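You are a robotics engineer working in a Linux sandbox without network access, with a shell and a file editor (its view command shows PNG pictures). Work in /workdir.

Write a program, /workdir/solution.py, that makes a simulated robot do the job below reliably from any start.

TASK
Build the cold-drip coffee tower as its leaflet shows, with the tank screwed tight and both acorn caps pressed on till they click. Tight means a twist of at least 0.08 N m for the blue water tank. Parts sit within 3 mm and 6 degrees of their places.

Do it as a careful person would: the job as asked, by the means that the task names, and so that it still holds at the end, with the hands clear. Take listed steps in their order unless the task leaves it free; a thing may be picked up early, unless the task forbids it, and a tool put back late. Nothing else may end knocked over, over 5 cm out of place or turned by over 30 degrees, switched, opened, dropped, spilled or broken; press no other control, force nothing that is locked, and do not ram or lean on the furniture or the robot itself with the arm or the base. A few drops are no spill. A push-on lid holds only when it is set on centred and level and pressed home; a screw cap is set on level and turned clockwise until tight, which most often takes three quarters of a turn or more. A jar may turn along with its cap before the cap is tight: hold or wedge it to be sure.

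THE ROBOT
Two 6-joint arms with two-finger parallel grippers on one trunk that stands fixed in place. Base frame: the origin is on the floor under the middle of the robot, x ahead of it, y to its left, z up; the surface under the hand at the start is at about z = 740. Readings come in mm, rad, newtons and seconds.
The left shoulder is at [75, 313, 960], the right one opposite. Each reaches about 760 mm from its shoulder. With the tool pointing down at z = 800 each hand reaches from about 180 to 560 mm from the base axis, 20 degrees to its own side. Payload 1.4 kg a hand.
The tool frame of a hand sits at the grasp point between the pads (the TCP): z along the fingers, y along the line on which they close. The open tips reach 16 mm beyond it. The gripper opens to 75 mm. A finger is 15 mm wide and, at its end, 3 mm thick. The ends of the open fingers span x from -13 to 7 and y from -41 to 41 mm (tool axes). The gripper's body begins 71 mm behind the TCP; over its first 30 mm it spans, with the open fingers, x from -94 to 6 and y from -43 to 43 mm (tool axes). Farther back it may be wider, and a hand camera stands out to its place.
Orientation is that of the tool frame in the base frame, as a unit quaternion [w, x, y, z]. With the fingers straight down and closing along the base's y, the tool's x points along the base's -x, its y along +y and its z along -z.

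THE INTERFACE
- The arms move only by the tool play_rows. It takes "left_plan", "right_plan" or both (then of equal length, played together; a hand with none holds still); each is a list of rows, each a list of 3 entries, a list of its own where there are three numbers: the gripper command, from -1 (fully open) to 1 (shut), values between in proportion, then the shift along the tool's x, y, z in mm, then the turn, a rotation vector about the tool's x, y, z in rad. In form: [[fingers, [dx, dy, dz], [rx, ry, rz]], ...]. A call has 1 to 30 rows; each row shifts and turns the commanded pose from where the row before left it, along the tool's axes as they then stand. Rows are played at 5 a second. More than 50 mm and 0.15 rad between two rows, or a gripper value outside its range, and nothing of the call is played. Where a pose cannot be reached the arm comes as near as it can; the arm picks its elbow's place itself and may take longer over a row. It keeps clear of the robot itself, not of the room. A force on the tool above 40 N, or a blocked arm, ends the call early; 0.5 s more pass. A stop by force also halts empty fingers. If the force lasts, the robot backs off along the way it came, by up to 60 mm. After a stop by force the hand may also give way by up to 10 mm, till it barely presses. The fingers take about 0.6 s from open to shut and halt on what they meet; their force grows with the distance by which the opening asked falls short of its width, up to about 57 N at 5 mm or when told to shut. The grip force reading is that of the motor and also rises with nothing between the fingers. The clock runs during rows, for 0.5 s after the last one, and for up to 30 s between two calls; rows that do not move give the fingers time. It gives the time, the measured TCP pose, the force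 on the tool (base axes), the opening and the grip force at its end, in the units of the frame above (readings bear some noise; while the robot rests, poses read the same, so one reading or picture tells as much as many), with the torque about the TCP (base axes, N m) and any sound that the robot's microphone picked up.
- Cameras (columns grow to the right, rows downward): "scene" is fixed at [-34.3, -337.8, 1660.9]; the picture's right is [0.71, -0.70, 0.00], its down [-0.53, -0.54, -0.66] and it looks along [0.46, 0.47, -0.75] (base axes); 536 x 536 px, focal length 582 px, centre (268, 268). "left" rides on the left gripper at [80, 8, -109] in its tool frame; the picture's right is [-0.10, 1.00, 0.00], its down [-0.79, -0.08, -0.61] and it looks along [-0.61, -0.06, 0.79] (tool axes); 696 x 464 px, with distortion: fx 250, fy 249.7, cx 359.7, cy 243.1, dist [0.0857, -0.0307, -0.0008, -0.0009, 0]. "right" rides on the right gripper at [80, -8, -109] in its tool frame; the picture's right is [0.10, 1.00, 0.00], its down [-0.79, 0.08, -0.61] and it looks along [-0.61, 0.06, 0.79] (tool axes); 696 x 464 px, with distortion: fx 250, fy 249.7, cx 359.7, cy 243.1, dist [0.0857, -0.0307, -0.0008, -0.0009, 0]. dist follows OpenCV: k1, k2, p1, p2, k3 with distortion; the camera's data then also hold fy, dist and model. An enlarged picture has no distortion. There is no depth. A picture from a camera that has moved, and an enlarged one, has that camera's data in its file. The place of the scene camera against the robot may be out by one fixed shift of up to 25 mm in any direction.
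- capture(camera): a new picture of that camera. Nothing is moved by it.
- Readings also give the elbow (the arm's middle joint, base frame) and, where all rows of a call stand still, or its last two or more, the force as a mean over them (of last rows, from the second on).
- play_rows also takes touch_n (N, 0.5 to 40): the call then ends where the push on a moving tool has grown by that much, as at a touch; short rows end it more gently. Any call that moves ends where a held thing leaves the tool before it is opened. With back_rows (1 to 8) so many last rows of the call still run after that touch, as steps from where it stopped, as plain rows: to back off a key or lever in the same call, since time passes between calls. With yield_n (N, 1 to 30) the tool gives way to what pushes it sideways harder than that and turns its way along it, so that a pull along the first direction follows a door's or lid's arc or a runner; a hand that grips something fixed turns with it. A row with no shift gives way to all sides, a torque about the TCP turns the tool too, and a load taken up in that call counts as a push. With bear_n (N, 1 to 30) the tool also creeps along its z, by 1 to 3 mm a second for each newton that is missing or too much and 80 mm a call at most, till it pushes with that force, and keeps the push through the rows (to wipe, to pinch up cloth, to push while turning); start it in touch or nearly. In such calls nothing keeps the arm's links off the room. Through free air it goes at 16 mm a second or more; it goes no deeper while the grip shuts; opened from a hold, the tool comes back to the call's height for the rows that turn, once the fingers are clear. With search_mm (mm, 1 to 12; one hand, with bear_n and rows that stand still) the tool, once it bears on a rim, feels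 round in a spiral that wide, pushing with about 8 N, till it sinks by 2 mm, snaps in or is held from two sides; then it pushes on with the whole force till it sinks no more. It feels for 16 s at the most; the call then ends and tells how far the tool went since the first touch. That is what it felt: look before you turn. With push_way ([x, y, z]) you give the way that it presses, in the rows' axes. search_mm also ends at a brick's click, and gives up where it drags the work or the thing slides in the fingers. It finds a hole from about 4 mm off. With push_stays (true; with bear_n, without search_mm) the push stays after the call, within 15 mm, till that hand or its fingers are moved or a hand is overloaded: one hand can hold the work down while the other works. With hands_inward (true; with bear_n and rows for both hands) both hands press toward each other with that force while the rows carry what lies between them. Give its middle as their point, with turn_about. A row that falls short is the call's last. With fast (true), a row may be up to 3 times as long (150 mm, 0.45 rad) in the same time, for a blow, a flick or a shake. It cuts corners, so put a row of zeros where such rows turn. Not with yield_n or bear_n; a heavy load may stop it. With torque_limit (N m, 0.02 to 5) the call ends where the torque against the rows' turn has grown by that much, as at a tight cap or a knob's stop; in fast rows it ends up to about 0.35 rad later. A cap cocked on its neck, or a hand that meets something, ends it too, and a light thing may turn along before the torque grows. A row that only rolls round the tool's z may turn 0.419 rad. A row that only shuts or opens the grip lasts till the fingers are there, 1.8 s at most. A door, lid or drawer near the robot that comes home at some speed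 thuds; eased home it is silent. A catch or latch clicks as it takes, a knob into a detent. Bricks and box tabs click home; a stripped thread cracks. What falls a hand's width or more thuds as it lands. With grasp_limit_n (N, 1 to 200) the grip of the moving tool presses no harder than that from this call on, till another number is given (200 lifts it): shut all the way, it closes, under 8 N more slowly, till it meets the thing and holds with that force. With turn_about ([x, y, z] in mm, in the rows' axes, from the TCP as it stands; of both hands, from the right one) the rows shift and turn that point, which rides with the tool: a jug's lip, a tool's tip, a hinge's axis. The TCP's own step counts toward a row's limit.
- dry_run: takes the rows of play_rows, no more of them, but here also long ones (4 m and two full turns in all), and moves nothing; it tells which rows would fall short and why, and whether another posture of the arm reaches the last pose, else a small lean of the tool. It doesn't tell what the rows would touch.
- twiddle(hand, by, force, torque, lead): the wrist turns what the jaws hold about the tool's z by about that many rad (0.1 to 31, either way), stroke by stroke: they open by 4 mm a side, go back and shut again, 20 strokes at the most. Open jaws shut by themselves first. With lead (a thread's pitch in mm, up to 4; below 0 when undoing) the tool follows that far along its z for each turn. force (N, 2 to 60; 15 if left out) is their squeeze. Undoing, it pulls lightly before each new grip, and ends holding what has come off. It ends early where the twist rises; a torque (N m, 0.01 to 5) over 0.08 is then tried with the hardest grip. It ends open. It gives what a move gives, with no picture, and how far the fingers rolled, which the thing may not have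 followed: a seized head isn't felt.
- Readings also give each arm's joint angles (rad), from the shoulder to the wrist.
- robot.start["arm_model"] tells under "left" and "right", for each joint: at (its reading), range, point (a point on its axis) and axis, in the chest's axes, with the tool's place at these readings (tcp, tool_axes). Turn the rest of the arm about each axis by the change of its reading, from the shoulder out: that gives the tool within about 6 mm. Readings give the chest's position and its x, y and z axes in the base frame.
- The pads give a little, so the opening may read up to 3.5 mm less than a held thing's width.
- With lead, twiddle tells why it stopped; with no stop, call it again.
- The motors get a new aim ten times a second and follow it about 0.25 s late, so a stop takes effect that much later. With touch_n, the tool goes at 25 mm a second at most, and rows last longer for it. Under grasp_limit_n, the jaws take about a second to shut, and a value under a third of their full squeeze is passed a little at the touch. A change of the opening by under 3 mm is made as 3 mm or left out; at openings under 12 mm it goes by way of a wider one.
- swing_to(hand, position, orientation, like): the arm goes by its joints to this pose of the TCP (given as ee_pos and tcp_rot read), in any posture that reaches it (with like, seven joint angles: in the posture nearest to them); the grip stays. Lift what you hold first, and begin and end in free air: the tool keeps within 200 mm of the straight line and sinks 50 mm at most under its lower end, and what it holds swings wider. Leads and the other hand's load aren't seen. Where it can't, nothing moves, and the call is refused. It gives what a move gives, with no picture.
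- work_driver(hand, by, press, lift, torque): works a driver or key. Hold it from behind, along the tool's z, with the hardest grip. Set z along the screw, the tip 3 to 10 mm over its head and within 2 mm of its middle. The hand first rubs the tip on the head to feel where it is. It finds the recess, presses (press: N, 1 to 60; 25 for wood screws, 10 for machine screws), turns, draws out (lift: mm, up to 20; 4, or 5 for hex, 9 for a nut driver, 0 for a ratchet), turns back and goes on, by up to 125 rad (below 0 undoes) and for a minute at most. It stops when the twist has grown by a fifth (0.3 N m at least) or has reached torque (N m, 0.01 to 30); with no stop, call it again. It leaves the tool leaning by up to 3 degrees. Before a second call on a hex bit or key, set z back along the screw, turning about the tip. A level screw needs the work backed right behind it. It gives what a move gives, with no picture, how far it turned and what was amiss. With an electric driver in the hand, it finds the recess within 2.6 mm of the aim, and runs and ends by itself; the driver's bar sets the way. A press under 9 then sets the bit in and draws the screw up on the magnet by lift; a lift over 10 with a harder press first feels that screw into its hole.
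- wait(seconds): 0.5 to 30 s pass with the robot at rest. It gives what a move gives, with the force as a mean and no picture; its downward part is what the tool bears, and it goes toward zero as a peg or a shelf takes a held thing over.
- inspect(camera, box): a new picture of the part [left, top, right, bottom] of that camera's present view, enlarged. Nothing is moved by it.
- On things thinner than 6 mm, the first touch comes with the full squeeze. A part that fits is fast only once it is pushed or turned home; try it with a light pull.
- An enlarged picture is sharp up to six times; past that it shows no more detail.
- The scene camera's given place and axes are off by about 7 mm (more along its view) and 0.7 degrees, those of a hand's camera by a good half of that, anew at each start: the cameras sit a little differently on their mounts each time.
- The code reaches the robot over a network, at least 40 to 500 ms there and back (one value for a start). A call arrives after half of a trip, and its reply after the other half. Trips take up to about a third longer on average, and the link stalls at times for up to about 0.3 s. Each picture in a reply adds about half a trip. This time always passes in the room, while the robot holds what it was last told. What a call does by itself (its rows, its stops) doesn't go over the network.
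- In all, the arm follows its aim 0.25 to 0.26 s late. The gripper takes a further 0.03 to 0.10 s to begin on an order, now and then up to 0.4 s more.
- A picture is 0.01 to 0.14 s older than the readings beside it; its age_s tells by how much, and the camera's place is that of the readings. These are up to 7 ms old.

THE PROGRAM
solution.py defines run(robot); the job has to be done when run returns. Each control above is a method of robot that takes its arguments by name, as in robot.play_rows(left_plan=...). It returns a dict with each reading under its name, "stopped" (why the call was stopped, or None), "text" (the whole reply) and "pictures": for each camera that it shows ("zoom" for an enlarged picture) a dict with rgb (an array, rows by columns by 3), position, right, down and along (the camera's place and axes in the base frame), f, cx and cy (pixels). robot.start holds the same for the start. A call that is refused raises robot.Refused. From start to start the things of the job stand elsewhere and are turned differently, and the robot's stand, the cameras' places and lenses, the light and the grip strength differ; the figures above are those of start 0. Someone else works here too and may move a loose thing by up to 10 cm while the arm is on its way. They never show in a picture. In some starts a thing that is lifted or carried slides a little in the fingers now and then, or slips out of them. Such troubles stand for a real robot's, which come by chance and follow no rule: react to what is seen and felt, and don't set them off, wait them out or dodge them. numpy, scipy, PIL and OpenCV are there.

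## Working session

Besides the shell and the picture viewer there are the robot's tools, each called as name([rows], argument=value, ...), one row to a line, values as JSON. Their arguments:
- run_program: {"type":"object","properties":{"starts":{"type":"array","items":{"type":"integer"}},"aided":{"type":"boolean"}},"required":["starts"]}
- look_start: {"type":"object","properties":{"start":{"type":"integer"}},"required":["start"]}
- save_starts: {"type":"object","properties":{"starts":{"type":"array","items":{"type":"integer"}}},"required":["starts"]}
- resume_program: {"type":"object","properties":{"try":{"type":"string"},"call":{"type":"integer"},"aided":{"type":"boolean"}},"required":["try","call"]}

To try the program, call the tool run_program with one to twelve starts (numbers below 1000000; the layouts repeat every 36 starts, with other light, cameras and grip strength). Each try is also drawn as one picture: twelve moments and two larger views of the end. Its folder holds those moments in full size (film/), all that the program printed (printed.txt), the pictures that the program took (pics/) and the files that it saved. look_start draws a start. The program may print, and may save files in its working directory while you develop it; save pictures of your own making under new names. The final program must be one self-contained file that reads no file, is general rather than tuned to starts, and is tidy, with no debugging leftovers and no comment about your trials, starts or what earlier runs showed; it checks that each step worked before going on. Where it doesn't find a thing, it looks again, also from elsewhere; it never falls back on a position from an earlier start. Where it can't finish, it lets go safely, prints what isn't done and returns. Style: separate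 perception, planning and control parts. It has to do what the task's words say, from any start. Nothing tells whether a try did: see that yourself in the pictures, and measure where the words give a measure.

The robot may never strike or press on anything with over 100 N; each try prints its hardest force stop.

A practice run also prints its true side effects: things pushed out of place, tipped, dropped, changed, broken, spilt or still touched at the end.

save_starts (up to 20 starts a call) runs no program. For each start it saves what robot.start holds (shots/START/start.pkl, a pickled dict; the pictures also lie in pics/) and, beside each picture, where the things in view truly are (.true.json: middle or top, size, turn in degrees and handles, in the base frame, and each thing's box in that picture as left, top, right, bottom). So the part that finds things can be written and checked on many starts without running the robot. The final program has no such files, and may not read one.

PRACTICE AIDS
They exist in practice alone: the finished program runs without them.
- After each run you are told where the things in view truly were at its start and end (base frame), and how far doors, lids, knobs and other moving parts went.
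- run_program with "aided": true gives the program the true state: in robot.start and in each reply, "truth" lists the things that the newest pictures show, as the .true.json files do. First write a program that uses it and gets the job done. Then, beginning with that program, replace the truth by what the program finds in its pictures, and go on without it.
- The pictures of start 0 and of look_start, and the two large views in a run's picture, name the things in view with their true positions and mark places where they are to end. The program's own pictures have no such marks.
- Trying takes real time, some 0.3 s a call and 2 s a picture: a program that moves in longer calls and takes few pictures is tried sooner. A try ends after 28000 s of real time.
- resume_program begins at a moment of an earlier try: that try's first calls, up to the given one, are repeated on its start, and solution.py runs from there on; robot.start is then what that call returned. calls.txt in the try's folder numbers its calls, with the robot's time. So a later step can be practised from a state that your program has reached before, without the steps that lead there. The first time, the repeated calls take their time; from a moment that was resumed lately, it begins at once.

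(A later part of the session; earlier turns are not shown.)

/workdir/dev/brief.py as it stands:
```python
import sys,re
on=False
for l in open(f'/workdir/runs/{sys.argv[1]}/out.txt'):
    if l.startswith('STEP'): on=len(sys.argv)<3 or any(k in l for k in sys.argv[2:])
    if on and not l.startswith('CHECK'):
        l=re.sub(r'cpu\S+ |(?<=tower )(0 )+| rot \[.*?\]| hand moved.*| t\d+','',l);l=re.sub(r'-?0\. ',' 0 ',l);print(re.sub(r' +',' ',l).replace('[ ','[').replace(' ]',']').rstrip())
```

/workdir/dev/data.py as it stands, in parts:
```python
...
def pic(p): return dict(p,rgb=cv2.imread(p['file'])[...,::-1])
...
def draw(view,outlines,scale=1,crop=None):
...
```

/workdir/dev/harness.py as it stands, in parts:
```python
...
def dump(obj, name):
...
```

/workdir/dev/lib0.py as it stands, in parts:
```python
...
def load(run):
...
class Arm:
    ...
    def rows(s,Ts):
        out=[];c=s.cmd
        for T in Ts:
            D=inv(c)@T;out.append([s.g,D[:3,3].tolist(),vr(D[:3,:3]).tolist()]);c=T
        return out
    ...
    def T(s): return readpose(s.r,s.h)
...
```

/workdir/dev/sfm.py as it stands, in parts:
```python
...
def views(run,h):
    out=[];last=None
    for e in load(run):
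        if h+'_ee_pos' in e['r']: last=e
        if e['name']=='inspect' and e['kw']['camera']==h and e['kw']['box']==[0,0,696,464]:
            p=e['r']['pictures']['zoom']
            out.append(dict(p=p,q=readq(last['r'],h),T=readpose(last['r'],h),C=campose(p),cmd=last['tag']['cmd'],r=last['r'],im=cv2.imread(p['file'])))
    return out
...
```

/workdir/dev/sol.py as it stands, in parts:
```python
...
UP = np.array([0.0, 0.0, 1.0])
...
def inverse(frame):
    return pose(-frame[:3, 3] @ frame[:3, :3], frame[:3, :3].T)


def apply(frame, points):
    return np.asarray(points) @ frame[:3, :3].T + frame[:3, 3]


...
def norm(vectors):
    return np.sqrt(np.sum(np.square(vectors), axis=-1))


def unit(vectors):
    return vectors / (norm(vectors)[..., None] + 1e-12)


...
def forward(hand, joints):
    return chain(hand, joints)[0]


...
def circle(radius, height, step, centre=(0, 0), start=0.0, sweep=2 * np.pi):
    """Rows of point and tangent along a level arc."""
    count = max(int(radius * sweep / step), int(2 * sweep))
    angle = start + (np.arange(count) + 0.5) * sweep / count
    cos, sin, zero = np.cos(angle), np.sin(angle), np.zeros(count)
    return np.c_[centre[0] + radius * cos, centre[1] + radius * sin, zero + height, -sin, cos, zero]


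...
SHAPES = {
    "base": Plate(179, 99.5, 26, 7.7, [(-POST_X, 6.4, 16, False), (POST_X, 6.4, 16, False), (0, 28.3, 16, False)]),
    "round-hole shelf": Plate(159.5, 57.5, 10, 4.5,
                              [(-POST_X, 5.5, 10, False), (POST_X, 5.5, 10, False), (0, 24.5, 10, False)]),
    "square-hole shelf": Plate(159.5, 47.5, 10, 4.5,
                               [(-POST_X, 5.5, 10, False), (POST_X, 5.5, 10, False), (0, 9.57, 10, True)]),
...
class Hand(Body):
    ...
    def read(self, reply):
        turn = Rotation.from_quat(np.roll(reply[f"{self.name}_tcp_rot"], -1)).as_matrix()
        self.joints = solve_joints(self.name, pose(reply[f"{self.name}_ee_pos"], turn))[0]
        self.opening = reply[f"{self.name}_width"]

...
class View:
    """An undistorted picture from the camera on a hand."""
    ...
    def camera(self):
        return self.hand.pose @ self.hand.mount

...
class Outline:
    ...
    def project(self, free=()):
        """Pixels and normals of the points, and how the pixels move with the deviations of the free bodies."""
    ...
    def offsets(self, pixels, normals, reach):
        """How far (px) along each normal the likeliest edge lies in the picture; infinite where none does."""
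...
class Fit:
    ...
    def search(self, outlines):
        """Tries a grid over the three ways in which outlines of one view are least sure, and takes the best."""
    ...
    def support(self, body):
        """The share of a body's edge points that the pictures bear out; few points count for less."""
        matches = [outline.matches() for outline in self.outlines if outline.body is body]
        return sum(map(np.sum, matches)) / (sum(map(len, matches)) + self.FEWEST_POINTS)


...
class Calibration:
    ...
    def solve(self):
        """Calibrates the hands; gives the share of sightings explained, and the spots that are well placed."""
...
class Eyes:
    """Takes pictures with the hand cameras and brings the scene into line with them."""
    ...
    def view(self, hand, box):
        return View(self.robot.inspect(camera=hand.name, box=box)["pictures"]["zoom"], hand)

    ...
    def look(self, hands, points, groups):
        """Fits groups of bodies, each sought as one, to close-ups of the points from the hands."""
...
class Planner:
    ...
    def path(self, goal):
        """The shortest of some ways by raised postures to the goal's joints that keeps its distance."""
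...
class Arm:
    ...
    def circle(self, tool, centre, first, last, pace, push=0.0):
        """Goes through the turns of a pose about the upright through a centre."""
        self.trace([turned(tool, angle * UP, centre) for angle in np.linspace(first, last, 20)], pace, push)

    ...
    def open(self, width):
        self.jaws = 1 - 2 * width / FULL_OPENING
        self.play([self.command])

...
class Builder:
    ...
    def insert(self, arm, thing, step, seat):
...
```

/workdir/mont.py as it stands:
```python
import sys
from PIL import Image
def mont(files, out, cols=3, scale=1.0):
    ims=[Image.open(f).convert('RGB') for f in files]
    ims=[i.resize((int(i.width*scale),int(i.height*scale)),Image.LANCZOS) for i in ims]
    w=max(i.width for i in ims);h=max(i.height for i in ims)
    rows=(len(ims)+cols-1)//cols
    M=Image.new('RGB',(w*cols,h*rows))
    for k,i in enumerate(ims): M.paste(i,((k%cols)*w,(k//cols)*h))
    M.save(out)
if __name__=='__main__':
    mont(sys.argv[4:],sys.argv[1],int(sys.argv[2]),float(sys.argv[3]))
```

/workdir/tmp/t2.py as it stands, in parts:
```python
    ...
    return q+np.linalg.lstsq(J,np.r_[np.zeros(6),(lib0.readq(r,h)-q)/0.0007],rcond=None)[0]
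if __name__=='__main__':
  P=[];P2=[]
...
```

View /workdir/tmp/m.png

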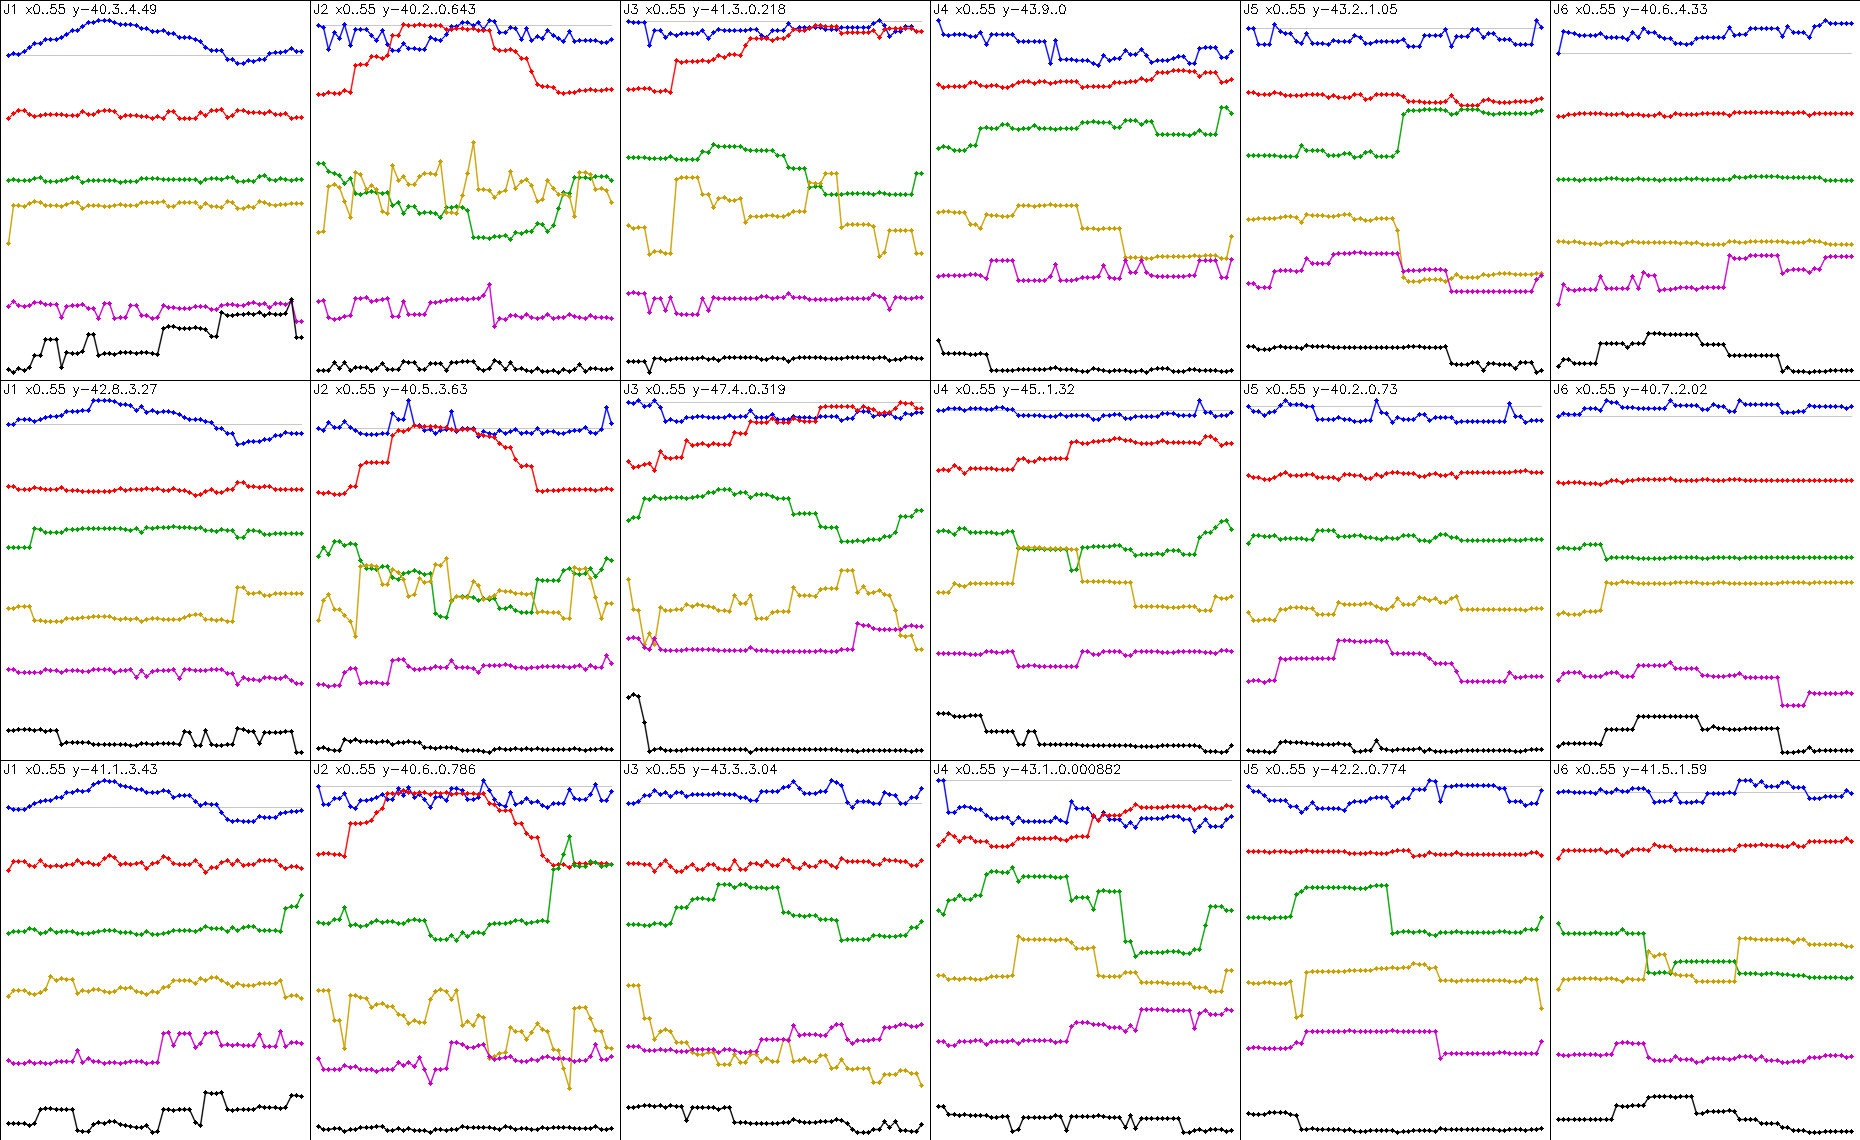

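```bash
cd /workdir && cat > tmp/t.py <<'E'
import re,numpy as np
np.set_printoptions(precision=1,suppress=True,linewidth=200)
def vec(s): return np.array([float(x) for x in s.split()])
for run in ['012_start8','012_start9','012_start2','012_start5','011_start1']:
    lines=open(f'runs/{run}/out.txt').read().split('\n');out=[];names=[]
    for i,l in enumerate(lines):
        if l.startswith('STEP'): k=0;name=l[7:10]
        if 'off seat' in l:
            k+=1
            if k==2 and 'steer' in lines[i-1]:
                off=vec(re.search(r'off seat \[(.*?)\]',l)[1]);res=vec(re.search(r'\[(.*?)\]',lines[i-1])[1]);first=vec(re.search(r'off seat \[(.*?)\]',lines[i-2])[1])
                out.append(np.r_[(off-res)[:2],first[1]]);names.append(name)
    out=np.array(out);print(run,names);print(' x',out[:,0]);print(' y',out[:,1]);print(' y0',out[:,2])
E
python3 tmp/t.py; python3 dev/brief.py 012_start9 post shelf collar | cut -c1-200
```

```text
012_start8 ['cor', 'car', 'fun', 'two', 'two', 'rou', 'col', 'cup', 'fil', 'dis', 'soc', 'soc', 'squ', 'aco', 'aco', 'val']
 x [-0.1 -0.1 -0.1  0.2  0.1  0.3  0.1 -0.5 -0.1  0.2  0.1  0.5 -0.5 -0.1  0.2  0.3]
 y [ 0.7  0.9  1.   0.   0.2  1.   1.1  0.9  0.4  0.9  1.5  1.9 -0.6  1.3  0.5  0.4]
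 y0 [ 1.2  1.6  1.4 -1.1  0.9  3.   4.1  2.2  2.1  2.9  0.9  3.6  2.8  0.6 -0.1  2.5]
012_start9 ['cor', 'car', 'fun', 'two', 'two', 'rou', 'col', 'cup']
 x [-0.1 -0.2 -0.2 -0.2  0.9 -0.4 -0.2  0.2]
 y [ 0.2  0.3  0.1  1.  -0.1  2.3  0.3  0.2]
 y0 [2.6 4.1 4.  0.5 2.6 3.1 4.  3.6]
012_start2 ['cor', 'car', 'fun', 'two', 'two', 'rou', 'col', 'cup', 'fil', 'dis', 'soc', 'soc', 'squ', 'aco', 'aco']
 x [ 0.  -0.1  0.3  0.9  0.8  0.3 -0.3  0.1  0.5  0.1 -0.8 -0.5  0.1  0.2  0. ]
 y [0.6 0.3 1.2 2.1 1.1 0.  0.1 0.2 1.  0.3 0.7 0.  0.3 1.1 0.3]
 y0 [-0.2  0.   0.8  1.6  1.2  3.   1.5  5.8  1.5  0.5 -0.6 -2.5  4.   0.1 -1.3]
012_start5 ['cor', 'car', 'fun', 'two', 'two', 'rou']
 x [-0.5  0.   0.   0.2 -0.1 -0.2]
 y [-1.4  0.7  0.9  0.7 -0.5  1.6]
 y0 [-2.9  1.1  3.6  2.7  0.   1.6]
011_start1 ['cor', 'car', 'fun', 'two', 'two']
 x [0.4 0.  0.2 0.1 0.6]
 y [-0.1  0.   1.2  0.  -0.1]
 y0 [ 4.   1.8 -0.1 -4.7  0.5]
STEP ('two-pin post', 1)
 look 19 c150 two-pin sup 0.67 moved [2.4 -2.8 -0.7 0 0 0] hand 2.5
 steer 5 True [0.8 -0.5 -0.1]
 shut left 16.7 tilt 40 head -21
 look 20 c158 two-pin sup 0.73 moved [-0.8 -0.4 -2.8 0.7 1.6 -0.2] hand 0.0
 look 21 c162 two-pin sup 0.57 moved [1.7 -0.2 1.9 -0.3 -1.3 0] tower 76 48 75 72 off seat [0.3 0.5 35.1] tilt 1.5 hand 2.5 3.6
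 steer 2 True [-0.6 0 -1.1]
 look 22 c166 two-pin sup 0.60 moved [0.3 0.4 -0.1 -0.1 -0.3 0.1] tower 81 50 76 71 off seat [-0.8 1. 17.6] tilt 0.2 hand 2.4 3.9
 steer 4 True [-0.4 0.5 -0.4]
 look 23 c173 two-pin sup 0.59 moved [-5.7 1.4 1.3 0.8 4.7 0.1] tower 80 51 73 71 off seat [10.6 1.8 13.8] tilt 1.5 hand 4.1 4.4
 steer 2 True [-1.4 -0.2 -0.2]
 look 24 c177 two-pin sup 0.58 moved [-1.9 0.3 -1.7 0.2 0.9 -0.1] tower 84 54 74 73 off seat [-2.9 -0.4 16.5] tilt 1.1 hand 2.1 4.2
 steer 3 True [-0.3 0.2 -0.9]
 look 25 c183 two-pin sup 0.73 moved [-0.3 -0.9 1.2 -0.1 0.3 -0.1] tower 83 46 76 70 off seat [0.8 -0.2 -0.1] tilt 0.2 hand 3.4 4.3
 look 26 c188 two-pin sup 0.68 moved [-0.2 0.1 -0.5 -0.1 0.4 -0.1] tower 81 47 72 72 off seat [0.3 -0.2 0] tilt 0.4 hand 2.2 3.9
STEP ('two-pin post', -1)
 look 27 c191 two-pin sup 0.47 moved [0.9 -2.3 -0.4 0 0 0] hand 1.7
 steer 3 True [-0.2 0.3 0]
 shut left 17.1 tilt 45 head -33
 look 28 c197 two-pin sup 0.77 moved [-0.4 -1.3 -3.2 0.9 1.9 0] hand 0.0
 look 29 c201 two-pin sup 0.50 moved [0.7 0.9 1.3 -0.1 -0.7 0] tower 75 59 73 64 54 off seat [-4.2 2.6 25.1] tilt 0.8 hand 2.5 3.9
 steer 3 True [0.8 0.6 -0.6]
 look 30 c206 two-pin sup 0.66 moved [1. -0.7 0.9 -0.8 -1.3 0.1] tower 82 58 73 69 52 off seat [1.7 0.5 19.4] tilt 1.7 hand 3.1 4.4
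 steer 6 True [0 0.1 0]
 look 31 c215 two-pin sup 0.66 moved [-1.6 1.6 1.7 0.9 1.7 0.1] tower 78 45 72 66 55 off seat [13.8 -1.8 14.1] tilt 1.6 hand 5.0 4.7
 steer 5 True [0.3 -0.3 0.2]
 look 32 c222 two-pin sup 0.63 moved [-1.2 1.1 -2.2 0.1 0.2 0.1] tower 86 56 77 68 56 off seat [-0.4 0.5 16.2] tilt 0.3 hand 3.2 4.4
 steer 3 True [0 0.5 0.1]
 look 33 c228 two-pin sup 0.72 moved [0.5 -0.2 1.6 0.3 0.2 -0.1] tower 88 53 77 53 56 off seat [0.2 -0.1 0.3] tilt 0.1 hand 4.2 4.8
 look 34 c233 two-pin sup 0.76 moved [-0.4 1.1 -0.4 -0.2 0.1 0.1] tower 83 60 74 69 57 off seat [0.1 -0.1 0.3] tilt 0.2 hand 3.0 4.3
STEP ('round-hole shelf', 0)
 look 35 c236 round-h sup 0.67 moved [6.2 -0.2 -0.1 0 0 0.2] hand 1.2
 steer 3 True [1. 0 0.5]
 shut left 57.4 tilt 0 head -33
 look 36 c242 round-h sup 0.79 moved [0.4 -0.9 -0.7 -0.3 0 -0.1] hand 0.0
 look 37 c246 round-h sup 0.83 moved [0.1 0.6 0.7 -0.3 -0.3 0.1] tower 80 38 79 74 77 73 off seat [1.1 3.1 43.1] tilt 1.2 hand 1.2 2.3
 steer 2 True [-1. 0.3 -1.6]
 look 38 c250 round-h sup 0.80 moved [0.4 -0.2 -0.1 -0.2 -0.2 -0.1] tower 86 38 82 72 61 30 off seat [-1.4 2.6 27.1] tilt 0.5 hand 1.8 2.9
 steer 6 True [-0.4 0.2 -1.5]
 look 39 c259 round-h sup 0.78 moved [0.2 -0.2 1.1 -5.9 -0.9 -0.1] tower 85 39 33 71 22 62 off seat [3.7 2. 18.2] tilt 6.4 hand 2.9 3.3
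 steer 2 True [1.1 -0.3 -0.6]
 look 40 c263 round-h sup 0.61 moved [0.2 -0.4 -1.7 0 0 0] tower 83 40 79 72 46 82 off seat [3. 0.3 26.2] tilt 0.4 hand 2.0 3.7
 steer 6 True [0.2 0 0.6]
 look 41 c272 round-h sup 0.86 moved [-0.7 0.2 1.9 3.5 0.9 -0.1] tower 84 36 81 72 44 22 off seat [2.5 5.4 17.6] tilt 5.2 hand 2.3 3.0
 steer 3 True [-1.2 0.1 0.3]
 look 42 c277 round-h sup 0.83 moved [0 -1. -1.5 -0.1 0.1 0] tower 84 37 77 57 77 87 off seat [-0.7 -2.9 26.8] tilt 0.6 hand 1.3 3.0
 steer 3 True [0.4 0.4 0.3]
 look 43 c283 round-h sup 0.81 moved [0.3 -0.1 1.4 0.1 0.1 -0.1] tower 89 39 84 67 78 75 off seat [-0.7 0.4 0.1] tilt 0.1 hand 2.4 3.1
 look 44 c288 round-h sup 0.83 moved [-0.9 -0.3 0 0 0.2 0.2] tower 86 41 83 68 71 75 off seat [-0.7 0.3 0] tilt 0.2 hand 1.7 2.9
STEP ('collar', 0)
 look 45 c291 collar sup 0.92 moved [2.5 0.4 -0.8 0 0 0] hand 1.7
 steer 4 True [0.6 0.3 -0.6]
 shut left 55.1 tilt 10 head -2
 look 46 c298 collar sup 0.89 moved [-0.1 0.3 -1. 0.1 0.4 0] hand 0.0
 look 47 c302 collar sup 0.78 moved [0.6 1.9 0.8 0.1 -0.1 0.1] tower 58 13 71 82 72 67 87 off seat [-0.2 4. 26.1] tilt 0.4 hand 2.6 2.4
 steer 5 True [0.5 -0.1 -1.2]
 look 48 c309 collar sup 0.79 moved [0 0.1 -0.2 0 0 0] tower 55 16 67 73 77 67 84 off seat [0.3 0.2 10.6] tilt 0.3 hand 2.6 3.0
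 steer 5 True [0.7 0.1 -1.3]
 look 49 c317 collar sup 0.88 moved [-0.1 0.2 1.2 0.1 1. 0.1] tower 69 29 75 70 68 67 87 off seat [-0.6 0.4 0.1] tilt 0.7 hand 3.5 3.0
 look 50 c322 collar sup 0.27 moved [0.9 -2.3 1.7 2.8 1.3 0.1] tower 74 45 70 68 62 70 90 off seat [0.4 -1.9 2.] tilt 3.1 hand 1.9 2.7
```

```bash
cd /workdir && cat > tmp/t.py <<'E'
import sys; sys.path.insert(0,'/workdir/dev');sys.path.insert(0,'/workdir/tmp')
from data import *
np.set_printoptions(precision=1,suppress=True,linewidth=250)
R=pickle.load(open('tmp/moves.pkl','rb'));L=lib0.load('runs/012_start9')
S=[r for r in R if r['run']=='012_start9' and 313<=r['n']<=321]
q=S[0]['q1'];p=forward('left',q)[:3,3]
for r in S:
    e=L[r['n']]['r']
    print(r['n'],r['where'][-4:-2],len(r['C'])-1,'lag',(r['C'][-1]-r['q1'])*1e3,'p',np.array(e['left_ee_pos'])-p, e['left_width'])
for n in range(312,330):
    print(n,L[n]['name'],[(t['name'],t['centre'],t.get('size')) for t in L[n]['r'].get('truth',[]) if 'collar' in t['name'] or 'round' in t['name']])
E
python3 tmp/t.py; python3 mont.py tmp/m.png 1 0.9 runs/012_start9/L/038.jpg runs/012_start9/L/049.jpg runs/012_start9/L/050.jpg
```

```text
313 ['build', 'insert'] 1 lag [  5.2   2.7 -15.8   8.5  -4.1   2.5] p [-0.  0.  0.] 55.1
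314 ['build', 'insert'] 1 lag [  5.4   2.4 -19.3  14.8  -4.1   2.4] p [-0.  -0.4  0.2] 55.1
315 ['slide', 'trace'] 9 lag [  4.4  23.4   7.1 -11.7   5.1   3.6] p [-0.6  0.4 -9.4] 55.1
318 ['build', 'let_go'] 3 lag [ 0.2  3.6 -0.2 -1.4 -0.5 -1.8] p [-0.7  0.5 -8. ] 55.1
319 ['build', 'let_go'] 1 lag [ 0.6 10.3 -5.8  7.3 -3.9 -2.6] p [ 0.4  1.  -6.5] 70.3
320 ['slide', 'trace'] 8 lag [  3.1  -6.8 -19.2  10.    1.3   2.8] p [-11.8   4.2  46.2] 70.3
312 play_rows [('round-hole shelf', [488.0, 218.0, 855.0], [160.0, 58.0, 10.0]), ('brass collar', [489.0, 218.0, 868.0], [56.0, 56.0, 15.0])]
313 play_rows [('round-hole shelf', [488.0, 218.0, 855.0], [160.0, 58.0, 10.0]), ('brass collar', [489.0, 218.0, 868.0], [56.0, 56.0, 15.0])]
314 play_rows [('round-hole shelf', [488.0, 218.0, 855.0], [160.0, 58.0, 10.0]), ('brass collar', [489.0, 218.0, 868.0], [56.0, 56.0, 15.0])]
315 play_rows [('round-hole shelf', [489.0, 218.0, 855.0], [160.0, 58.0, 10.0]), ('brass collar', [488.0, 219.0, 861.0], [56.0, 56.0, 15.0])]
316 inspect [('round-hole shelf', [489.0, 218.0, 855.0], [160.0, 58.0, 10.0]), ('brass collar', [488.0, 219.0, 861.0], [56.0, 56.0, 15.0])]
317 inspect [('round-hole shelf', [489.0, 218.0, 855.0], [160.0, 58.0, 10.0]), ('brass collar', [488.0, 219.0, 861.0], [56.0, 56.0, 15.0])]
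318 play_rows [('round-hole shelf', [489.0, 218.0, 855.0], [160.0, 58.0, 10.0]), ('brass collar', [488.0, 219.0, 861.0], [56.0, 56.0, 15.0])]
319 play_rows [('round-hole shelf', [489.0, 217.0, 855.0], [160.0, 58.0, 10.0]), ('brass collar', [492.0, 212.0, 867.0], [56.0, 56.0, 15.0])]
320 play_rows [('round-hole shelf', [489.0, 217.0, 855.0], [160.0, 58.0, 10.0]), ('brass collar', [493.0, 212.0, 867.0], [56.0, 56.0, 15.0])]
321 inspect [('round-hole shelf', [489.0, 217.0, 855.0], [160.0, 58.0, 10.0]), ('brass collar', [493.0, 212.0, 867.0], [56.0, 56.0, 15.0])]
322 inspect [('round-hole shelf', [489.0, 217.0, 855.0], [160.0, 58.0, 10.0]), ('brass collar', [493.0, 212.0, 867.0], [56.0, 56.0, 15.0])]
323 play_rows [('round-hole shelf', [489.0, 217.0, 855.0], [160.0, 58.0, 10.0]), ('brass collar', [493.0, 212.0, 867.0], [56.0, 56.0, 15.0])]
324 play_rows [('round-hole shelf', [489.0, 217.0, 855.0], [160.0, 58.0, 10.0]), ('brass collar', [493.0, 212.0, 867.0], [56.0, 56.0, 15.0])]
325 inspect [('round-hole shelf', [489.0, 217.0, 855.0], [160.0, 58.0, 10.0]), ('brass collar', [493.0, 212.0, 867.0], [56.0, 56.0, 15.0])]
326 play_rows [('round-hole shelf', [489.0, 217.0, 855.0], [160.0, 58.0, 10.0]), ('brass collar', [493.0, 212.0, 867.0], [56.0, 56.0, 15.0])]
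327 play_rows [('round-hole shelf', [489.0, 217.0, 855.0], [160.0, 58.0, 10.0]), ('brass collar', [493.0, 212.0, 867.0], [56.0, 56.0, 15.0])]
328 play_rows [('round-hole shelf', [489.0, 217.0, 855.0], [160.0, 58.0, 10.0]), ('brass collar', [493.0, 212.0, 867.0], [56.0, 56.0, 15.0])]
329 play_rows [('round-hole shelf', [489.0, 217.0, 855.0], [160.0, 58.0, 10.0]), ('brass collar', [493.0, 212.0, 867.0], [56.0, 56.0, 15.0])]
```

View /workdir/tmp/m.png

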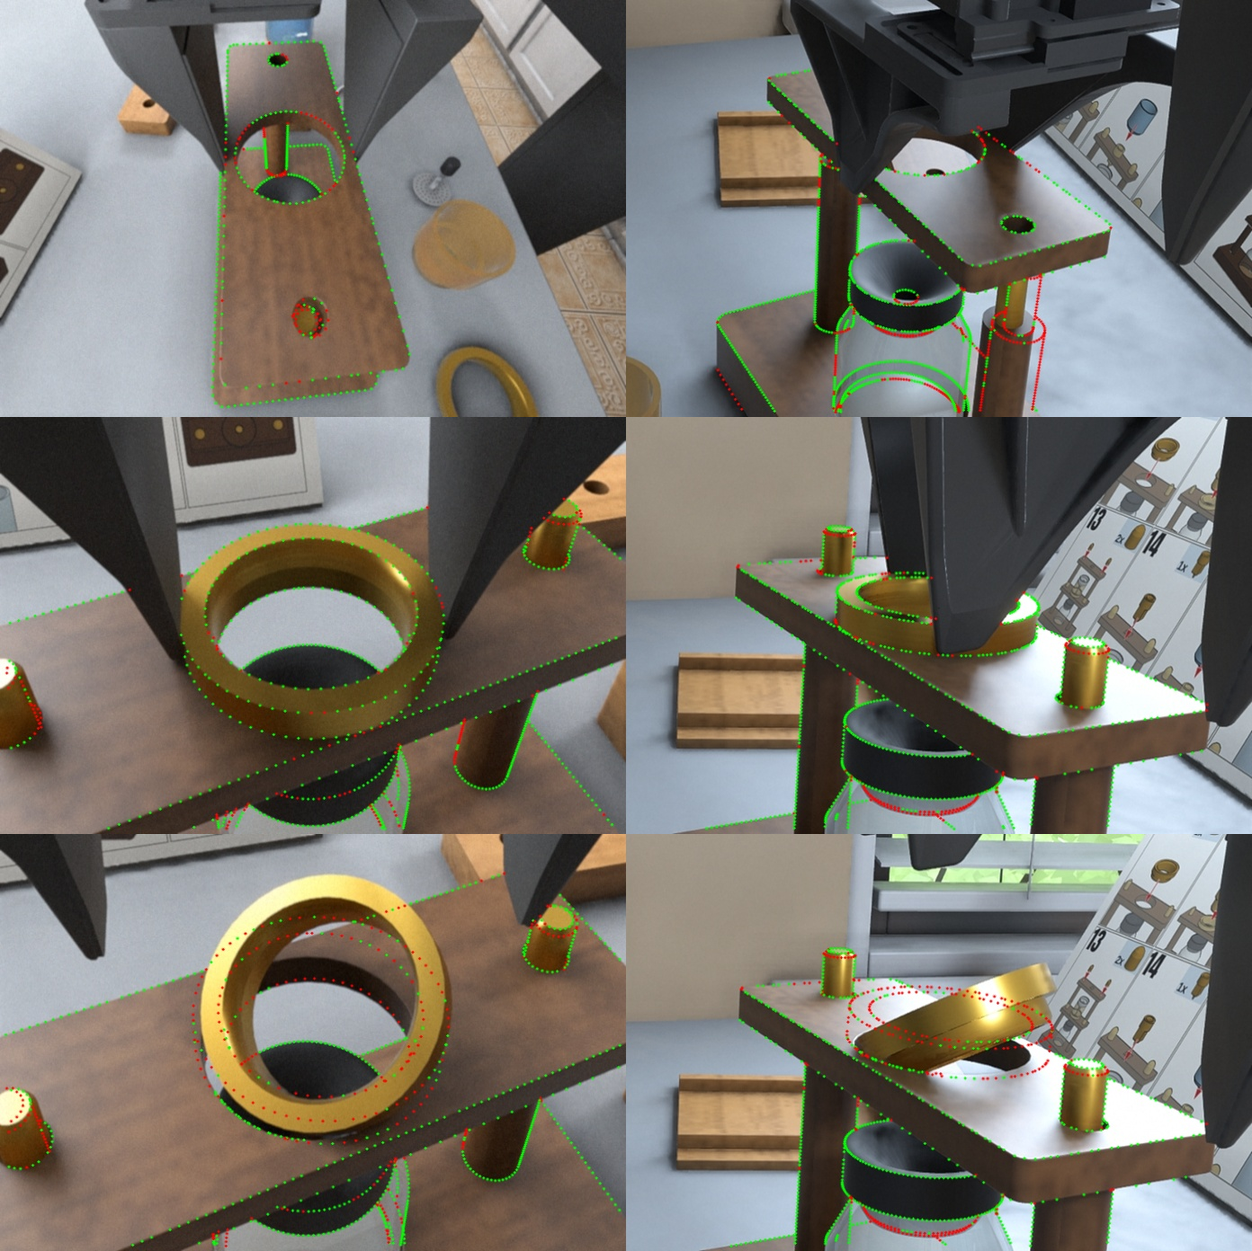

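```bash
cd /workdir && cat > dev/truth.py <<'E'
import sys; sys.path.insert(0,'/workdir/dev')
import lib0,numpy as np
L=lib0.load('/workdir/runs/'+sys.argv[1]);last=None
for n in range(int(sys.argv[2]),min(int(sys.argv[3])+1,len(L))):
    r=L[n]['r'];T=[(t['name'][:9],[int(x) for x in t['centre']],int(t.get('turn_deg',t.get('turn',0)) or 0)) for t in r.get('truth',[]) or [] if any(k in t['name'] for k in sys.argv[4:])]
    h=(L[n]['tag'] or {}).get('h','left')
    if T!=last or L[n]['name']!='inspect': print(n,L[n]['name'][:4],r.get(h+'_ee_pos',''),r.get(h+'_width',''),' '.join('%s%s%d'%t for t in T).replace(', ',',') if T!=last else '')
    last=T
E
python3 dev/truth.py 012_start9 243 259 two-pin round; python3 - <<'E'
import sys; sys.path.insert(0,'/workdir/dev')
import lib0
L=lib0.load('/workdir/runs/012_start9');print(L[320]['r']['truth'][:9])
E
```

```text
243 play [490.6, 209.9, 911.2] 57.4 two-pin p[480,281,813]0 two-pin p[498,154,813]0 round-hol[490,220,898]0
244 play [372.3, -17.1, 1021.1] 74.9 two-pin p[480,281,813]0 two-pin p[498,154,813]0 round-hol[490,221,898]0
247 play [488.1, 206.6, 894.8] 57.4 two-pin p[480,281,813]0 two-pin p[498,154,813]0 round-hol[487,218,882]0
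248 play [488.6, 206.8, 895.1] 57.4 two-pin p[480,281,813]0 two-pin p[498,154,813]0 round-hol[488,218,882]0
251 play [486.8, 205.3, 893.3] 57.4 two-pin p[480,281,813]0 two-pin p[498,154,813]0 round-hol[486,216,881]0
252 play [489.2, 204.3, 893.4] 57.4 two-pin p[480,281,813]0 two-pin p[498,154,813]0 round-hol[489,215,881]0
253 play [490.9, 203.3, 894.2] 57.4 two-pin p[480,281,813]0 two-pin p[498,154,813]0 round-hol[490,214,881]0
254 play [490.8, 203.9, 893.1] 57.4 two-pin p[480,281,813]0 two-pin p[498,154,813]0 round-hol[490,214,880]0
255 play [490.0, 203.6, 892.5] 57.4 two-pin p[480,281,813]0 two-pin p[498,154,813]0 round-hol[489,215,879]0
256 play [489.6, 204.1, 892.8] 57.4 two-pin p[480,281,813]0 two-pin p[498,154,813]0 round-hol[489,215,880]0
257 play [495.1, 207.2, 885.0] 57.4 two-pin p[482,281,813]0 two-pin p[501,155,813]0 round-hol[494,218,874]0
[{'name': 'tower base', 'centre': [489.0, 217.0, 753.0], 'size': [180.0, 100.0, 26.0], 'yaw': -82.0, 'tilt': 0, 'foot_top_z': [740.0, 766.0]}, {'name': 'cork pad', 'centre': [489.0, 218.0, 754.0], 'size': [55.0, 55.0, 9.0], 'yaw': -101.0, 'tilt': 0, 'foot_top_z': [750.0, 759.0]}, {'name': 'small carafe', 'centre': [488.0, 218.0, 789.0], 'size': [55.0, 55.0, 60.0], 'yaw': -113.0, 'tilt': 0, 'foot_top_z': [759.0, 819.0]}, {'name': 'carafe funnel', 'centre': [487.0, 219.0, 821.0], 'size': [46.0, 46.0, 20.0], 'yaw': -99.0, 'tilt': 0, 'foot_top_z': [811.0, 831.0]}, {'name': 'two-pin post', 'centre': [480.0, 280.0, 813.0], 'size': [18.0, 18.0, 122.0], 'yaw': -93.0, 'tilt': 0, 'foot_top_z': [752.0, 874.0]}, {'name': 'two-pin post', 'centre': [498.0, 154.0, 813.0], 'size': [18.0, 18.0, 122.0], 'yaw': -91.0, 'tilt': 0, 'foot_top_z': [752.0, 874.0]}, {'name': 'round-hole shelf', 'centre': [489.0, 217.0, 855.0], 'size': [160.0, 58.0,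 10.0], 'yaw': 98.0, 'tilt': 0, 'foot_top_z': [850.0, 860.0]}, {'name': 'brass collar', 'centre': [493.0, 212.0, 867.0], 'size': [56.0, 56.0, 15.0], 'yaw': -127.0, 'tilt': 31, 'foot_top_z': [842.0, 892.0]}, {'name': 'amber brew cup', 'centre': [362.0, 217.0, 770.0], 'size': [52.0, 52.0, 60.0], 'yaw': -83.0, 'tilt': 0, 'foot_top_z': [740.0, 800.0]}]
```

```bash
cd /workdir && sed -i "s/int(t.get('turn_deg',t.get('turn',0)) or 0))/t['yaw'],t['tilt'])/; s/'%s%s%d'%t/'%s%s%d\/%d'%t/" dev/truth.py && cat > dev/replay.py <<'E'
import sys; sys.path.insert(0,'/workdir/dev')
from data import *
import glob,sol
np.set_printoptions(precision=2,suppress=True,linewidth=220)
class U(pickle.Unpickler):
    def persistent_load(s,k): return SHAPES[k]
def undump(f): return U(open(f,'rb')).load()
@functools.lru_cache(2)
def log(run): return lib0.load('/workdir/runs/'+run)
def looks(run): return sorted(int(os.path.basename(f)[:3]) for f in glob.glob(f'/workdir/runs/{run}/L/*.views'))
def load_look(run,k):
    d=undump(f'/workdir/runs/{run}/L/{k:03d}.pkl');V=pickle.load(open(f'/workdir/runs/{run}/L/{k:03d}.views','rb'))
    L=log(run);views=[View(pic(L[c]['r']['pictures']['zoom']),h) for (c,_,_),h in zip(V,d[1])]
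    return d,views,L[V[-1][0]]['r'].get('truth') or []
def eyes_for(scene,views):
    E=Eyes(None,scene);it=iter(views);E.close_up=lambda h,p:next(it);return E
def overlay(view, outlines):
    return draw(view,outlines)[::-1,::-1]
E
cat > dev/shape.py <<'E'
from replay import *
import collections
acc=collections.defaultdict(list)
for run in sys.argv[1:]:
    for k in looks(run):
        (scene,hands,points,groups,*_),views,truth=load_look(run,k)
        if len(groups)<2: continue
        fit=eyes_for(scene,views).look(hands,points,groups)
        for o in fit.outlines:
            if fit.support(o.body)<0.5: continue
            px,n,_=o.project();off=o.offsets(px,n,4*o.tolerance);J=[];rows=o.rows
            for a in np.eye(3): o.rows=rows+np.r_[a,0,0,0]*0.1;J.append(((o.project()[0]-px)*n).sum(1)*10)
            o.rows=rows
            if o.tolerance>0.85: acc[o.body.name].append(np.c_[rows[:,:3],np.array(J).T/o.tolerance,off/o.tolerance])
pickle.dump({k:np.vstack(v) for k,v in acc.items()},open('tmp/shape_%s.pkl'%sys.argv[1],'wb'))
E
cat > dev/shape2.py <<'E'
from replay import *
D=[pickle.load(open(f,'rb')) for f in glob.glob('tmp/shape_*.pkl')]
def rob(A,b):
    ok=np.isfinite(b);A,b=A[ok],b[ok];x=np.zeros(A.shape[1])
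    for s in (3,2,1.5,1,0.7,0.7,0.7):
        w=1/(1+((b-A@x)/s)**2)**2;x=np.linalg.solve(A.T@(A*w[:,None])+20*np.eye(len(x)),A.T@(b*w))
    return x,np.sum(np.abs(b)<1.2)/len(ok),np.sum(np.abs(b-A@x)<1.2)/len(ok)
for name,S in SHAPES.items():
    d=[x[name] for x in D if name in x]
    if not d: continue
    d=np.vstack(d);print(name)
    if isinstance(S,Lathe):
        r=np.hypot(d[:,0],d[:,1]);A=np.c_[(d[:,:2]*d[:,3:5]).sum(1)/r,d[:,5]];p=np.c_[r,d[:,2]];used=np.zeros(len(d),bool)
        for v in S.profile: used|=norm(p-v)<1e-4
        for i,v in enumerate(S.profile):
            m=norm(p-v)<1e-4
            if m.sum()>60: print('   ring',v,m.sum(),'%s %.2f>%.2f'%rob(A[m],d[m,6]))
            e=S.profile[(i+1)%len(S.profile)];m=~used&(norm(p-v)+norm(p-e)-norm(e-v)<1e-5)
            if m.sum()>40: print('   side',v,e,m.sum(),'%s %.2f>%.2f'%rob(A[m,:1],d[m,6]))
    else:
        rest=np.ones(len(d),bool)
        for c,h,_,sq in S.holes:
            o=d[:,:2]-[c,0];m=np.abs((np.abs(o).max(1) if sq else norm(o))-h)<1e-4;rest&=~m
            if m.sum()>40: print('   hole',c,h,m.sum(),'%s %.2f>%.2f'%rob(np.c_[(o*d[:,3:5]).sum(1)/h,d[:,3],d[:,5]][m],d[m,6]))
        for z in (0,S.height):
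            m=rest&(d[:,2]==z);print('   rim',z,m.sum(),'%s %.2f>%.2f'%rob(np.c_[np.sign(d[:,:2])*d[:,3:5],d[:,5]][m],d[m,6]))
E
time (python3 dev/shape.py 012_start8 011_start1 & python3 dev/shape.py 012_start2 012_start9; wait); python3 dev/shape2.py
```

```text
base
   hole -64.0 6.4 1332 [-0.05 -0.02  0.05] 0.96>0.96
   hole 64.0 6.4 1567 [ 0.   -0.02  0.01] 0.95>0.95
   hole 0 28.3 6323 [-0.04  0.01 -0.01] 0.88>0.89
   rim 0 568 [-0.08 -0.16 -0.23] 0.71>0.71
   rim 26 9565 [ 0.1  -0.03 -0.01] 0.91>0.91
round-hole shelf
   hole -64.0 5.5 844 [0.12 0.01 0.01] 0.83>0.86
   hole 64.0 5.5 764 [ 0.14 -0.   -0.  ] 0.78>0.80
   hole 0 24.5 1260 [-0.03  0.02  0.  ] 0.84>0.83
   rim 0 2090 [-0.    0.04  0.19] 0.91>0.91
   rim 10 9070 [-0.    0.04  0.  ] 0.89>0.89
square-hole shelf
   hole -64.0 5.5 349 [ 0.01  0.13 -0.05] 0.82>0.83
   hole 64.0 5.5 217 [ 0.04  0.18 -0.08] 0.78>0.81
   hole 0 9.57 1563 [-0.06  0.05 -0.02] 0.90>0.91
   rim 0 977 [0.23 0.2  0.27] 0.82>0.88
   rim 10 5738 [ 0.03  0.01 -0.01] 0.92>0.93
cork pad
   ring [25.9  0. ] 358 [0.15 0.02] 0.95>0.93
   ring [27.4  1.5] 935 [-0.14 -0.13] 0.65>0.66
   side [27.4  1.5] [27.4  7.8] 263 [-0.02] 0.75>0.76
   ring [27.4  7.8] 2912 [-0.08 -0.18] 0.40>0.44
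   side [27.4  7.8] [26.2  9. ] 65 [-0.] 0.82>0.82
   ring [26.2  9. ] 4830 [-0.    0.03] 0.77>0.77
carafe
   ring [24.45  0.  ] 172 [ 0.32 -0.01] 0.92>0.97
   ring [27.25  2.8 ] 668 [-0.05  0.03] 0.74>0.73
   side [27.25  2.8 ] [27.25 42.  ] 3468 [0.02] 0.90>0.90
   ring [27.25 42.  ] 1046 [-0.   -0.06] 0.90>0.90
   side [27.25 42.  ] [21. 54.] 1033 [-0.02] 0.77>0.78
   ring [21. 54.] 402 [ 0.12 -0.  ] 0.47>0.47
   side [21. 54.] [21. 60.] 377 [-0.] 0.57>0.57
   ring [21. 60.] 1852 [-0.04 -0.01] 0.85>0.85
   ring [18.2 60. ] 1512 [-0.02 -0.02] 0.83>0.83
   ring [18.2 54. ] 260 [-0.01  0.07] 0.42>0.41
   ring [24.3 42. ] 824 [ 0.11 -0.76] 0.64>0.67
   ring [24.3  4. ] 4396 [ 0.17 -0.05] 0.85>0.88
funnel
   ring [4.9 0. ] 118 [0.07 0.14] 0.94>0.94
   ring [15.  0.] 1086 [ 1.01 -0.02] 0.27>0.96
   side [15.  0.] [16.4  1.4] 72 [0.93] 0.03>0.94
   ring [16.4  1.4] 1521 [ 0.63 -0.09] 0.15>0.28
   side [16.4  1.4] [16.4  8. ] 89 [0.47] 0.10>0.15
   ring [23.  8.] 3744 [-0.05  0.02] 0.95>0.95
   side [23.  8.] [23. 20.] 1035 [-0.05] 0.85>0.88
   ring [23. 20.] 6628 [-0.03 -0.01] 0.85>0.85
   ring [4.9 8. ] 462 [ 0.04 -0.05] 0.84>0.84
two-pin post
   ring [ 9. 14.] 158 [-0.06 -0.14] 0.91>0.91
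   side [ 9. 14.] [ 9. 98.] 2762 [-0.09] 0.90>0.92
   ring [ 9. 98.] 270 [-0. -0.] 0.76>0.76
   ring [ 5. 98.] 106 [-0.01  0.02] 0.81>0.81
   side [ 5. 98.] [  5.  120.8] 2270 [-0.02] 0.79>0.79
   ring [  5.  120.8] 1570 [-0.17 -0.16] 0.21>0.28
   side [  5.  120.8] [  3.8 122. ] 141 [-0.04] 0.76>0.78
   ring [  3.8 122. ] 1585 [0.01 0.02] 0.83>0.83
collar
   ring [21.45  0.  ] 1083 [-0.07  0.03] 0.66>0.66
   ring [22.2  0. ] 166 [ 0.49 -0.09] 0.48>0.83
   ring [23.25  1.2 ] 210 [-0.   -1.02] 0.09>0.70
   ring [28.  7.] 1907 [-0.09 -0.04] 0.92>0.92
   side [28.  7.] [28. 15.] 479 [-0.09] 0.80>0.83
   ring [28. 15.] 5239 [-0.02 -0.02] 0.83>0.83
   ring [22.55 15.  ] 4436 [0.04 0.02] 0.86>0.86
   ring [21.45 11.5 ] 222 [ 0.12 -0.04] 0.42>0.42
cup
   ring [18.15  0.  ] 86 [ 0.12 -0.02] 0.57>0.57
   ring [20.15  2.  ] 212 [0.04 0.33] 0.40>0.45
   side [20.15  2.  ] [20.15 24.  ] 389 [0.02] 0.21>0.21
   ring [20.15 24.  ] 972 [ 0.64 -0.08] 0.20>0.45
   ring [26. 24.] 1108 [-0.02  0.05] 0.82>0.82
   side [26. 24.] [26. 60.] 1607 [-0.03] 0.84>0.85
   ring [26. 60.] 2444 [-0.05 -0.02] 0.80>0.80
   ring [23.1 60. ] 1237 [-0.01  0.  ] 0.80>0.80
   ring [23.1 27. ] 2384 [-0.  0.] 0.69>0.69
   ring [18. 27.] 1847 [ 0.08 -0.  ] 0.62>0.63
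   ring [18.  4.] 576 [0.08 0.03] 0.59>0.61
filter
   ring [17.3  1. ] 219 [-0.45 -0.4 ] 0.49>0.61
   ring [17.3  3. ] 1056 [ 0.03 -0.01] 0.81>0.81
   ring [2.5 3. ] 111 [0.   0.03] 0.69>0.69
   side [2.5 3. ] [ 2.5 36. ] 1541 [0.] 0.65>0.65
   ring [ 6. 36.] 519 [-0.08 -0.07] 0.91>0.91
   side [ 6. 36.] [ 6. 49.] 399 [-0.06] 0.85>0.86
   ring [ 6. 49.] 313 [-0.31  0.21] 0.24>0.33
   ring [ 5. 50.] 419 [-0.03 -0.01] 0.83>0.84
dish
   ring [20.1  0. ] 730 [ 1.16 -0.04] 0.15>0.70
   side [20.1  0. ] [21.6  1.5] 49 [-0.01] 0.16>0.16
   ring [21.6  1.5] 1026 [0.8  0.18] 0.13>0.19
   ring [26.  6.] 1538 [-0.03 -0.03] 0.88>0.88
   side [26.  6.] [26. 15.] 384 [-0.02] 0.89>0.89
   ring [26. 15.] 3041 [0.   0.03] 0.85>0.86
   ring [23.35 15.  ] 2741 [-0.02 -0.01] 0.81>0.81
   ring [23.35  8.  ] 1060 [-1.19  0.78] 0.47>0.67
   ring [5.9 7. ] 437 [-0.05 -0.04] 0.89>0.89
socket post
   ring [9. 0.] 239 [-0.09 -0.11] 0.94>0.94
   side [9. 0.] [ 9. 86.] 2461 [-0.07] 0.82>0.85
   ring [ 9. 86.] 465 [-0.03  0.  ] 0.74>0.74
   ring [ 5. 86.] 184 [-0.05  0.05] 0.58>0.59
   side [ 5. 86.] [  5.  103.8] 612 [-0.04] 0.67>0.69
   ring [  5.  103.8] 430 [-0.19 -0.15] 0.14>0.19
   side [  5.  103.8] [  3.8 105. ] 50 [-0.05] 0.42>0.46
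   ring [  3.8 105. ] 453 [0.02 0.01] 0.69>0.69
acorn cap
   ring [8.45 0.  ] 899 [-0.03  0.01] 0.88>0.88
   side [8.45 0.  ] [ 8.45 11.3 ] 596 [0.] 0.85>0.85
   side [ 8.45 11.3 ] [ 8.16 13.49] 56 [-0.04] 0.71>0.70
   side [ 8.16 13.49] [ 7.32 15.52] 63 [-0.08] 0.71>0.84
   ring [ 7.32 15.52] 61 [-0.02  0.  ] 0.79>0.79
   side [ 7.32 15.52] [ 5.98 17.28] 60 [0.08] 0.85>0.88
   ring [ 5.98 17.28] 88 [-0.06 -0.13] 0.78>0.83
   side [ 5.98 17.28] [ 4.23 18.62] 58 [-0.17] 0.78>0.83
   ring [ 4.23 18.62] 105 [-0.02 -0.07] 0.67>0.69
valve
   ring [3. 0.] 63 [ 0.01 -0.07] 0.17>0.19
   side [3. 0.] [ 3. 12.] 120 [-0.32] 0.12>0.17
   ring [ 9. 12.] 217 [-0.03 -0.83] 0.16>0.35
   side [ 9. 12.] [ 9. 31.] 226 [0.24] 0.10>0.10
   ring [14. 31.] 331 [-0.06 -0.05] 0.75>0.75
   side [14. 31.] [14. 46.] 139 [-0.06] 0.60>0.58
   ring [14. 46.] 480 [-0.03  0.01] 0.77>0.76
   ring [ 9.45 46.  ] 342 [0.07 0.02] 0.91>0.91
real	0m42.102s
user	1m17.693s
sys	0m1.074s
```

```bash
cd /workdir && cat > dev/ortho.py <<'E'
# resamples a view onto the upright plane through a body's axis, with a mm grid
from replay import *
def ortho(view,body,zs,half,s=12):
    P=body.pose;eye=apply(inverse(P),view.camera[:3,3]);u=unit(np.cross(UP,eye))
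    a,z=np.meshgrid(np.arange(-half,half,1/s),np.arange(zs[1],zs[0],-1/s))
    X=apply(inverse(view.camera)@P,a[...,None]*u+z[...,None]*UP);px=(X[...,:2]/X[...,2:]*view.focal+view.centre).astype(np.float32)
    im=cv2.remap(np.ascontiguousarray(view.image[...,::-1]),px,None,cv2.INTER_CUBIC)
    for zz in range(zs[0],zs[1]):
        for aa in range(-half,half):
            if zz%5==0 and aa%5==0: cv2.circle(im,((aa+half)*s,(zs[1]-zz)*s),2,(0,0,255),-1)
        if zz%5==0: cv2.putText(im,str(zz),(0,(zs[1]-zz)*s),0,0.5,(0,0,255))
    print('dip %.1f az %.1f'%(np.degrees(np.arctan2(eye[2]-np.mean(zs),norm(eye[:2]))),np.degrees(np.arctan2(eye[1],eye[0]))))
    return im
if __name__=='__main__':
    ims=[]
    for a in sys.argv[1:]:
        run,k,z0,z1,half=a.split(',');(scene,hands,points,groups,*x),views,_=load_look(run,int(k));eyes_for(scene,views).look(hands,points,groups)
        ims.append(ortho(views[-1],groups[-1][-1],(int(z0),int(z1)),int(half)))
    H=max(i.shape[0] for i in ims);cv2.imwrite('tmp/m.png',np.hstack([cv2.copyMakeBorder(i,0,H-i.shape[0],0,4,0) for i in ims]))
E
grep -n "look.* \(cup\|collar\|filter\) " runs/012_start8/out.txt | cut -c1-60 | head -20;  python3 dev/ortho.py 012_start8,97,-5,48,20 012_start8,49,-12,40,30 012_start8,43,-12,25,30
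```

```text
79:  look 39 c268 t390 cpu0.1 collar sup 0.93 moved [ 1.2  0
82:  look 40 c274 t399 cpu0.1 collar sup 0.93 moved [-0.1  0
83:  look 41 c278 t407 cpu0.5 collar sup 0.81 moved [0.2 0.3
85:  look 42 c282 t411 cpu0.4 collar sup 0.81 moved [ 0.1  1
87:  look 43 c289 t419 cpu0.4 collar sup 0.90 moved [ 0.  -1
88:  look 44 c294 t425 cpu0.5 collar sup 0.93 moved [-0.6  0
91:  look 45 c297 t433 cpu0.1 cup sup 0.75 moved [ 0.9 -0.5 
94:  look 46 c304 t443 cpu0.1 cup sup 0.71 moved [-0.1  0.5 
95:  look 47 c308 t450 cpu0.5 cup sup 0.64 moved [ 0.2 -0.4 
97:  look 48 c317 t459 cpu0.5 cup sup 0.63 moved [-0.4  0.7 
99:  look 49 c325 t469 cpu0.5 cup sup 0.69 moved [ 0.4 -0.2 
100:  look 50 c330 t475 cpu0.4 cup sup 0.73 moved [-0.3  1. 
103:  look 51 c333 t483 cpu0.0 filter sup 0.80 moved [ 0.9 -
106:  look 52 c344 t497 cpu0.0 filter sup 0.82 moved [ 0.8 -
107:  look 53 c348 t505 cpu0.5 filter sup 0.79 moved [-0.2 -
109:  look 54 c353 t509 cpu0.5 filter sup 0.80 moved [-0.2  
111:  look 55 c363 t523 cpu0.5 filter sup 0.66 moved [-0.1 -
112:  look 56 c368 t529 cpu0.6 filter sup 0.72 moved [-0.6  
dip 10.4 az 157.2
dip 17.2 az -101.8
dip 15.7 az -77.1
```

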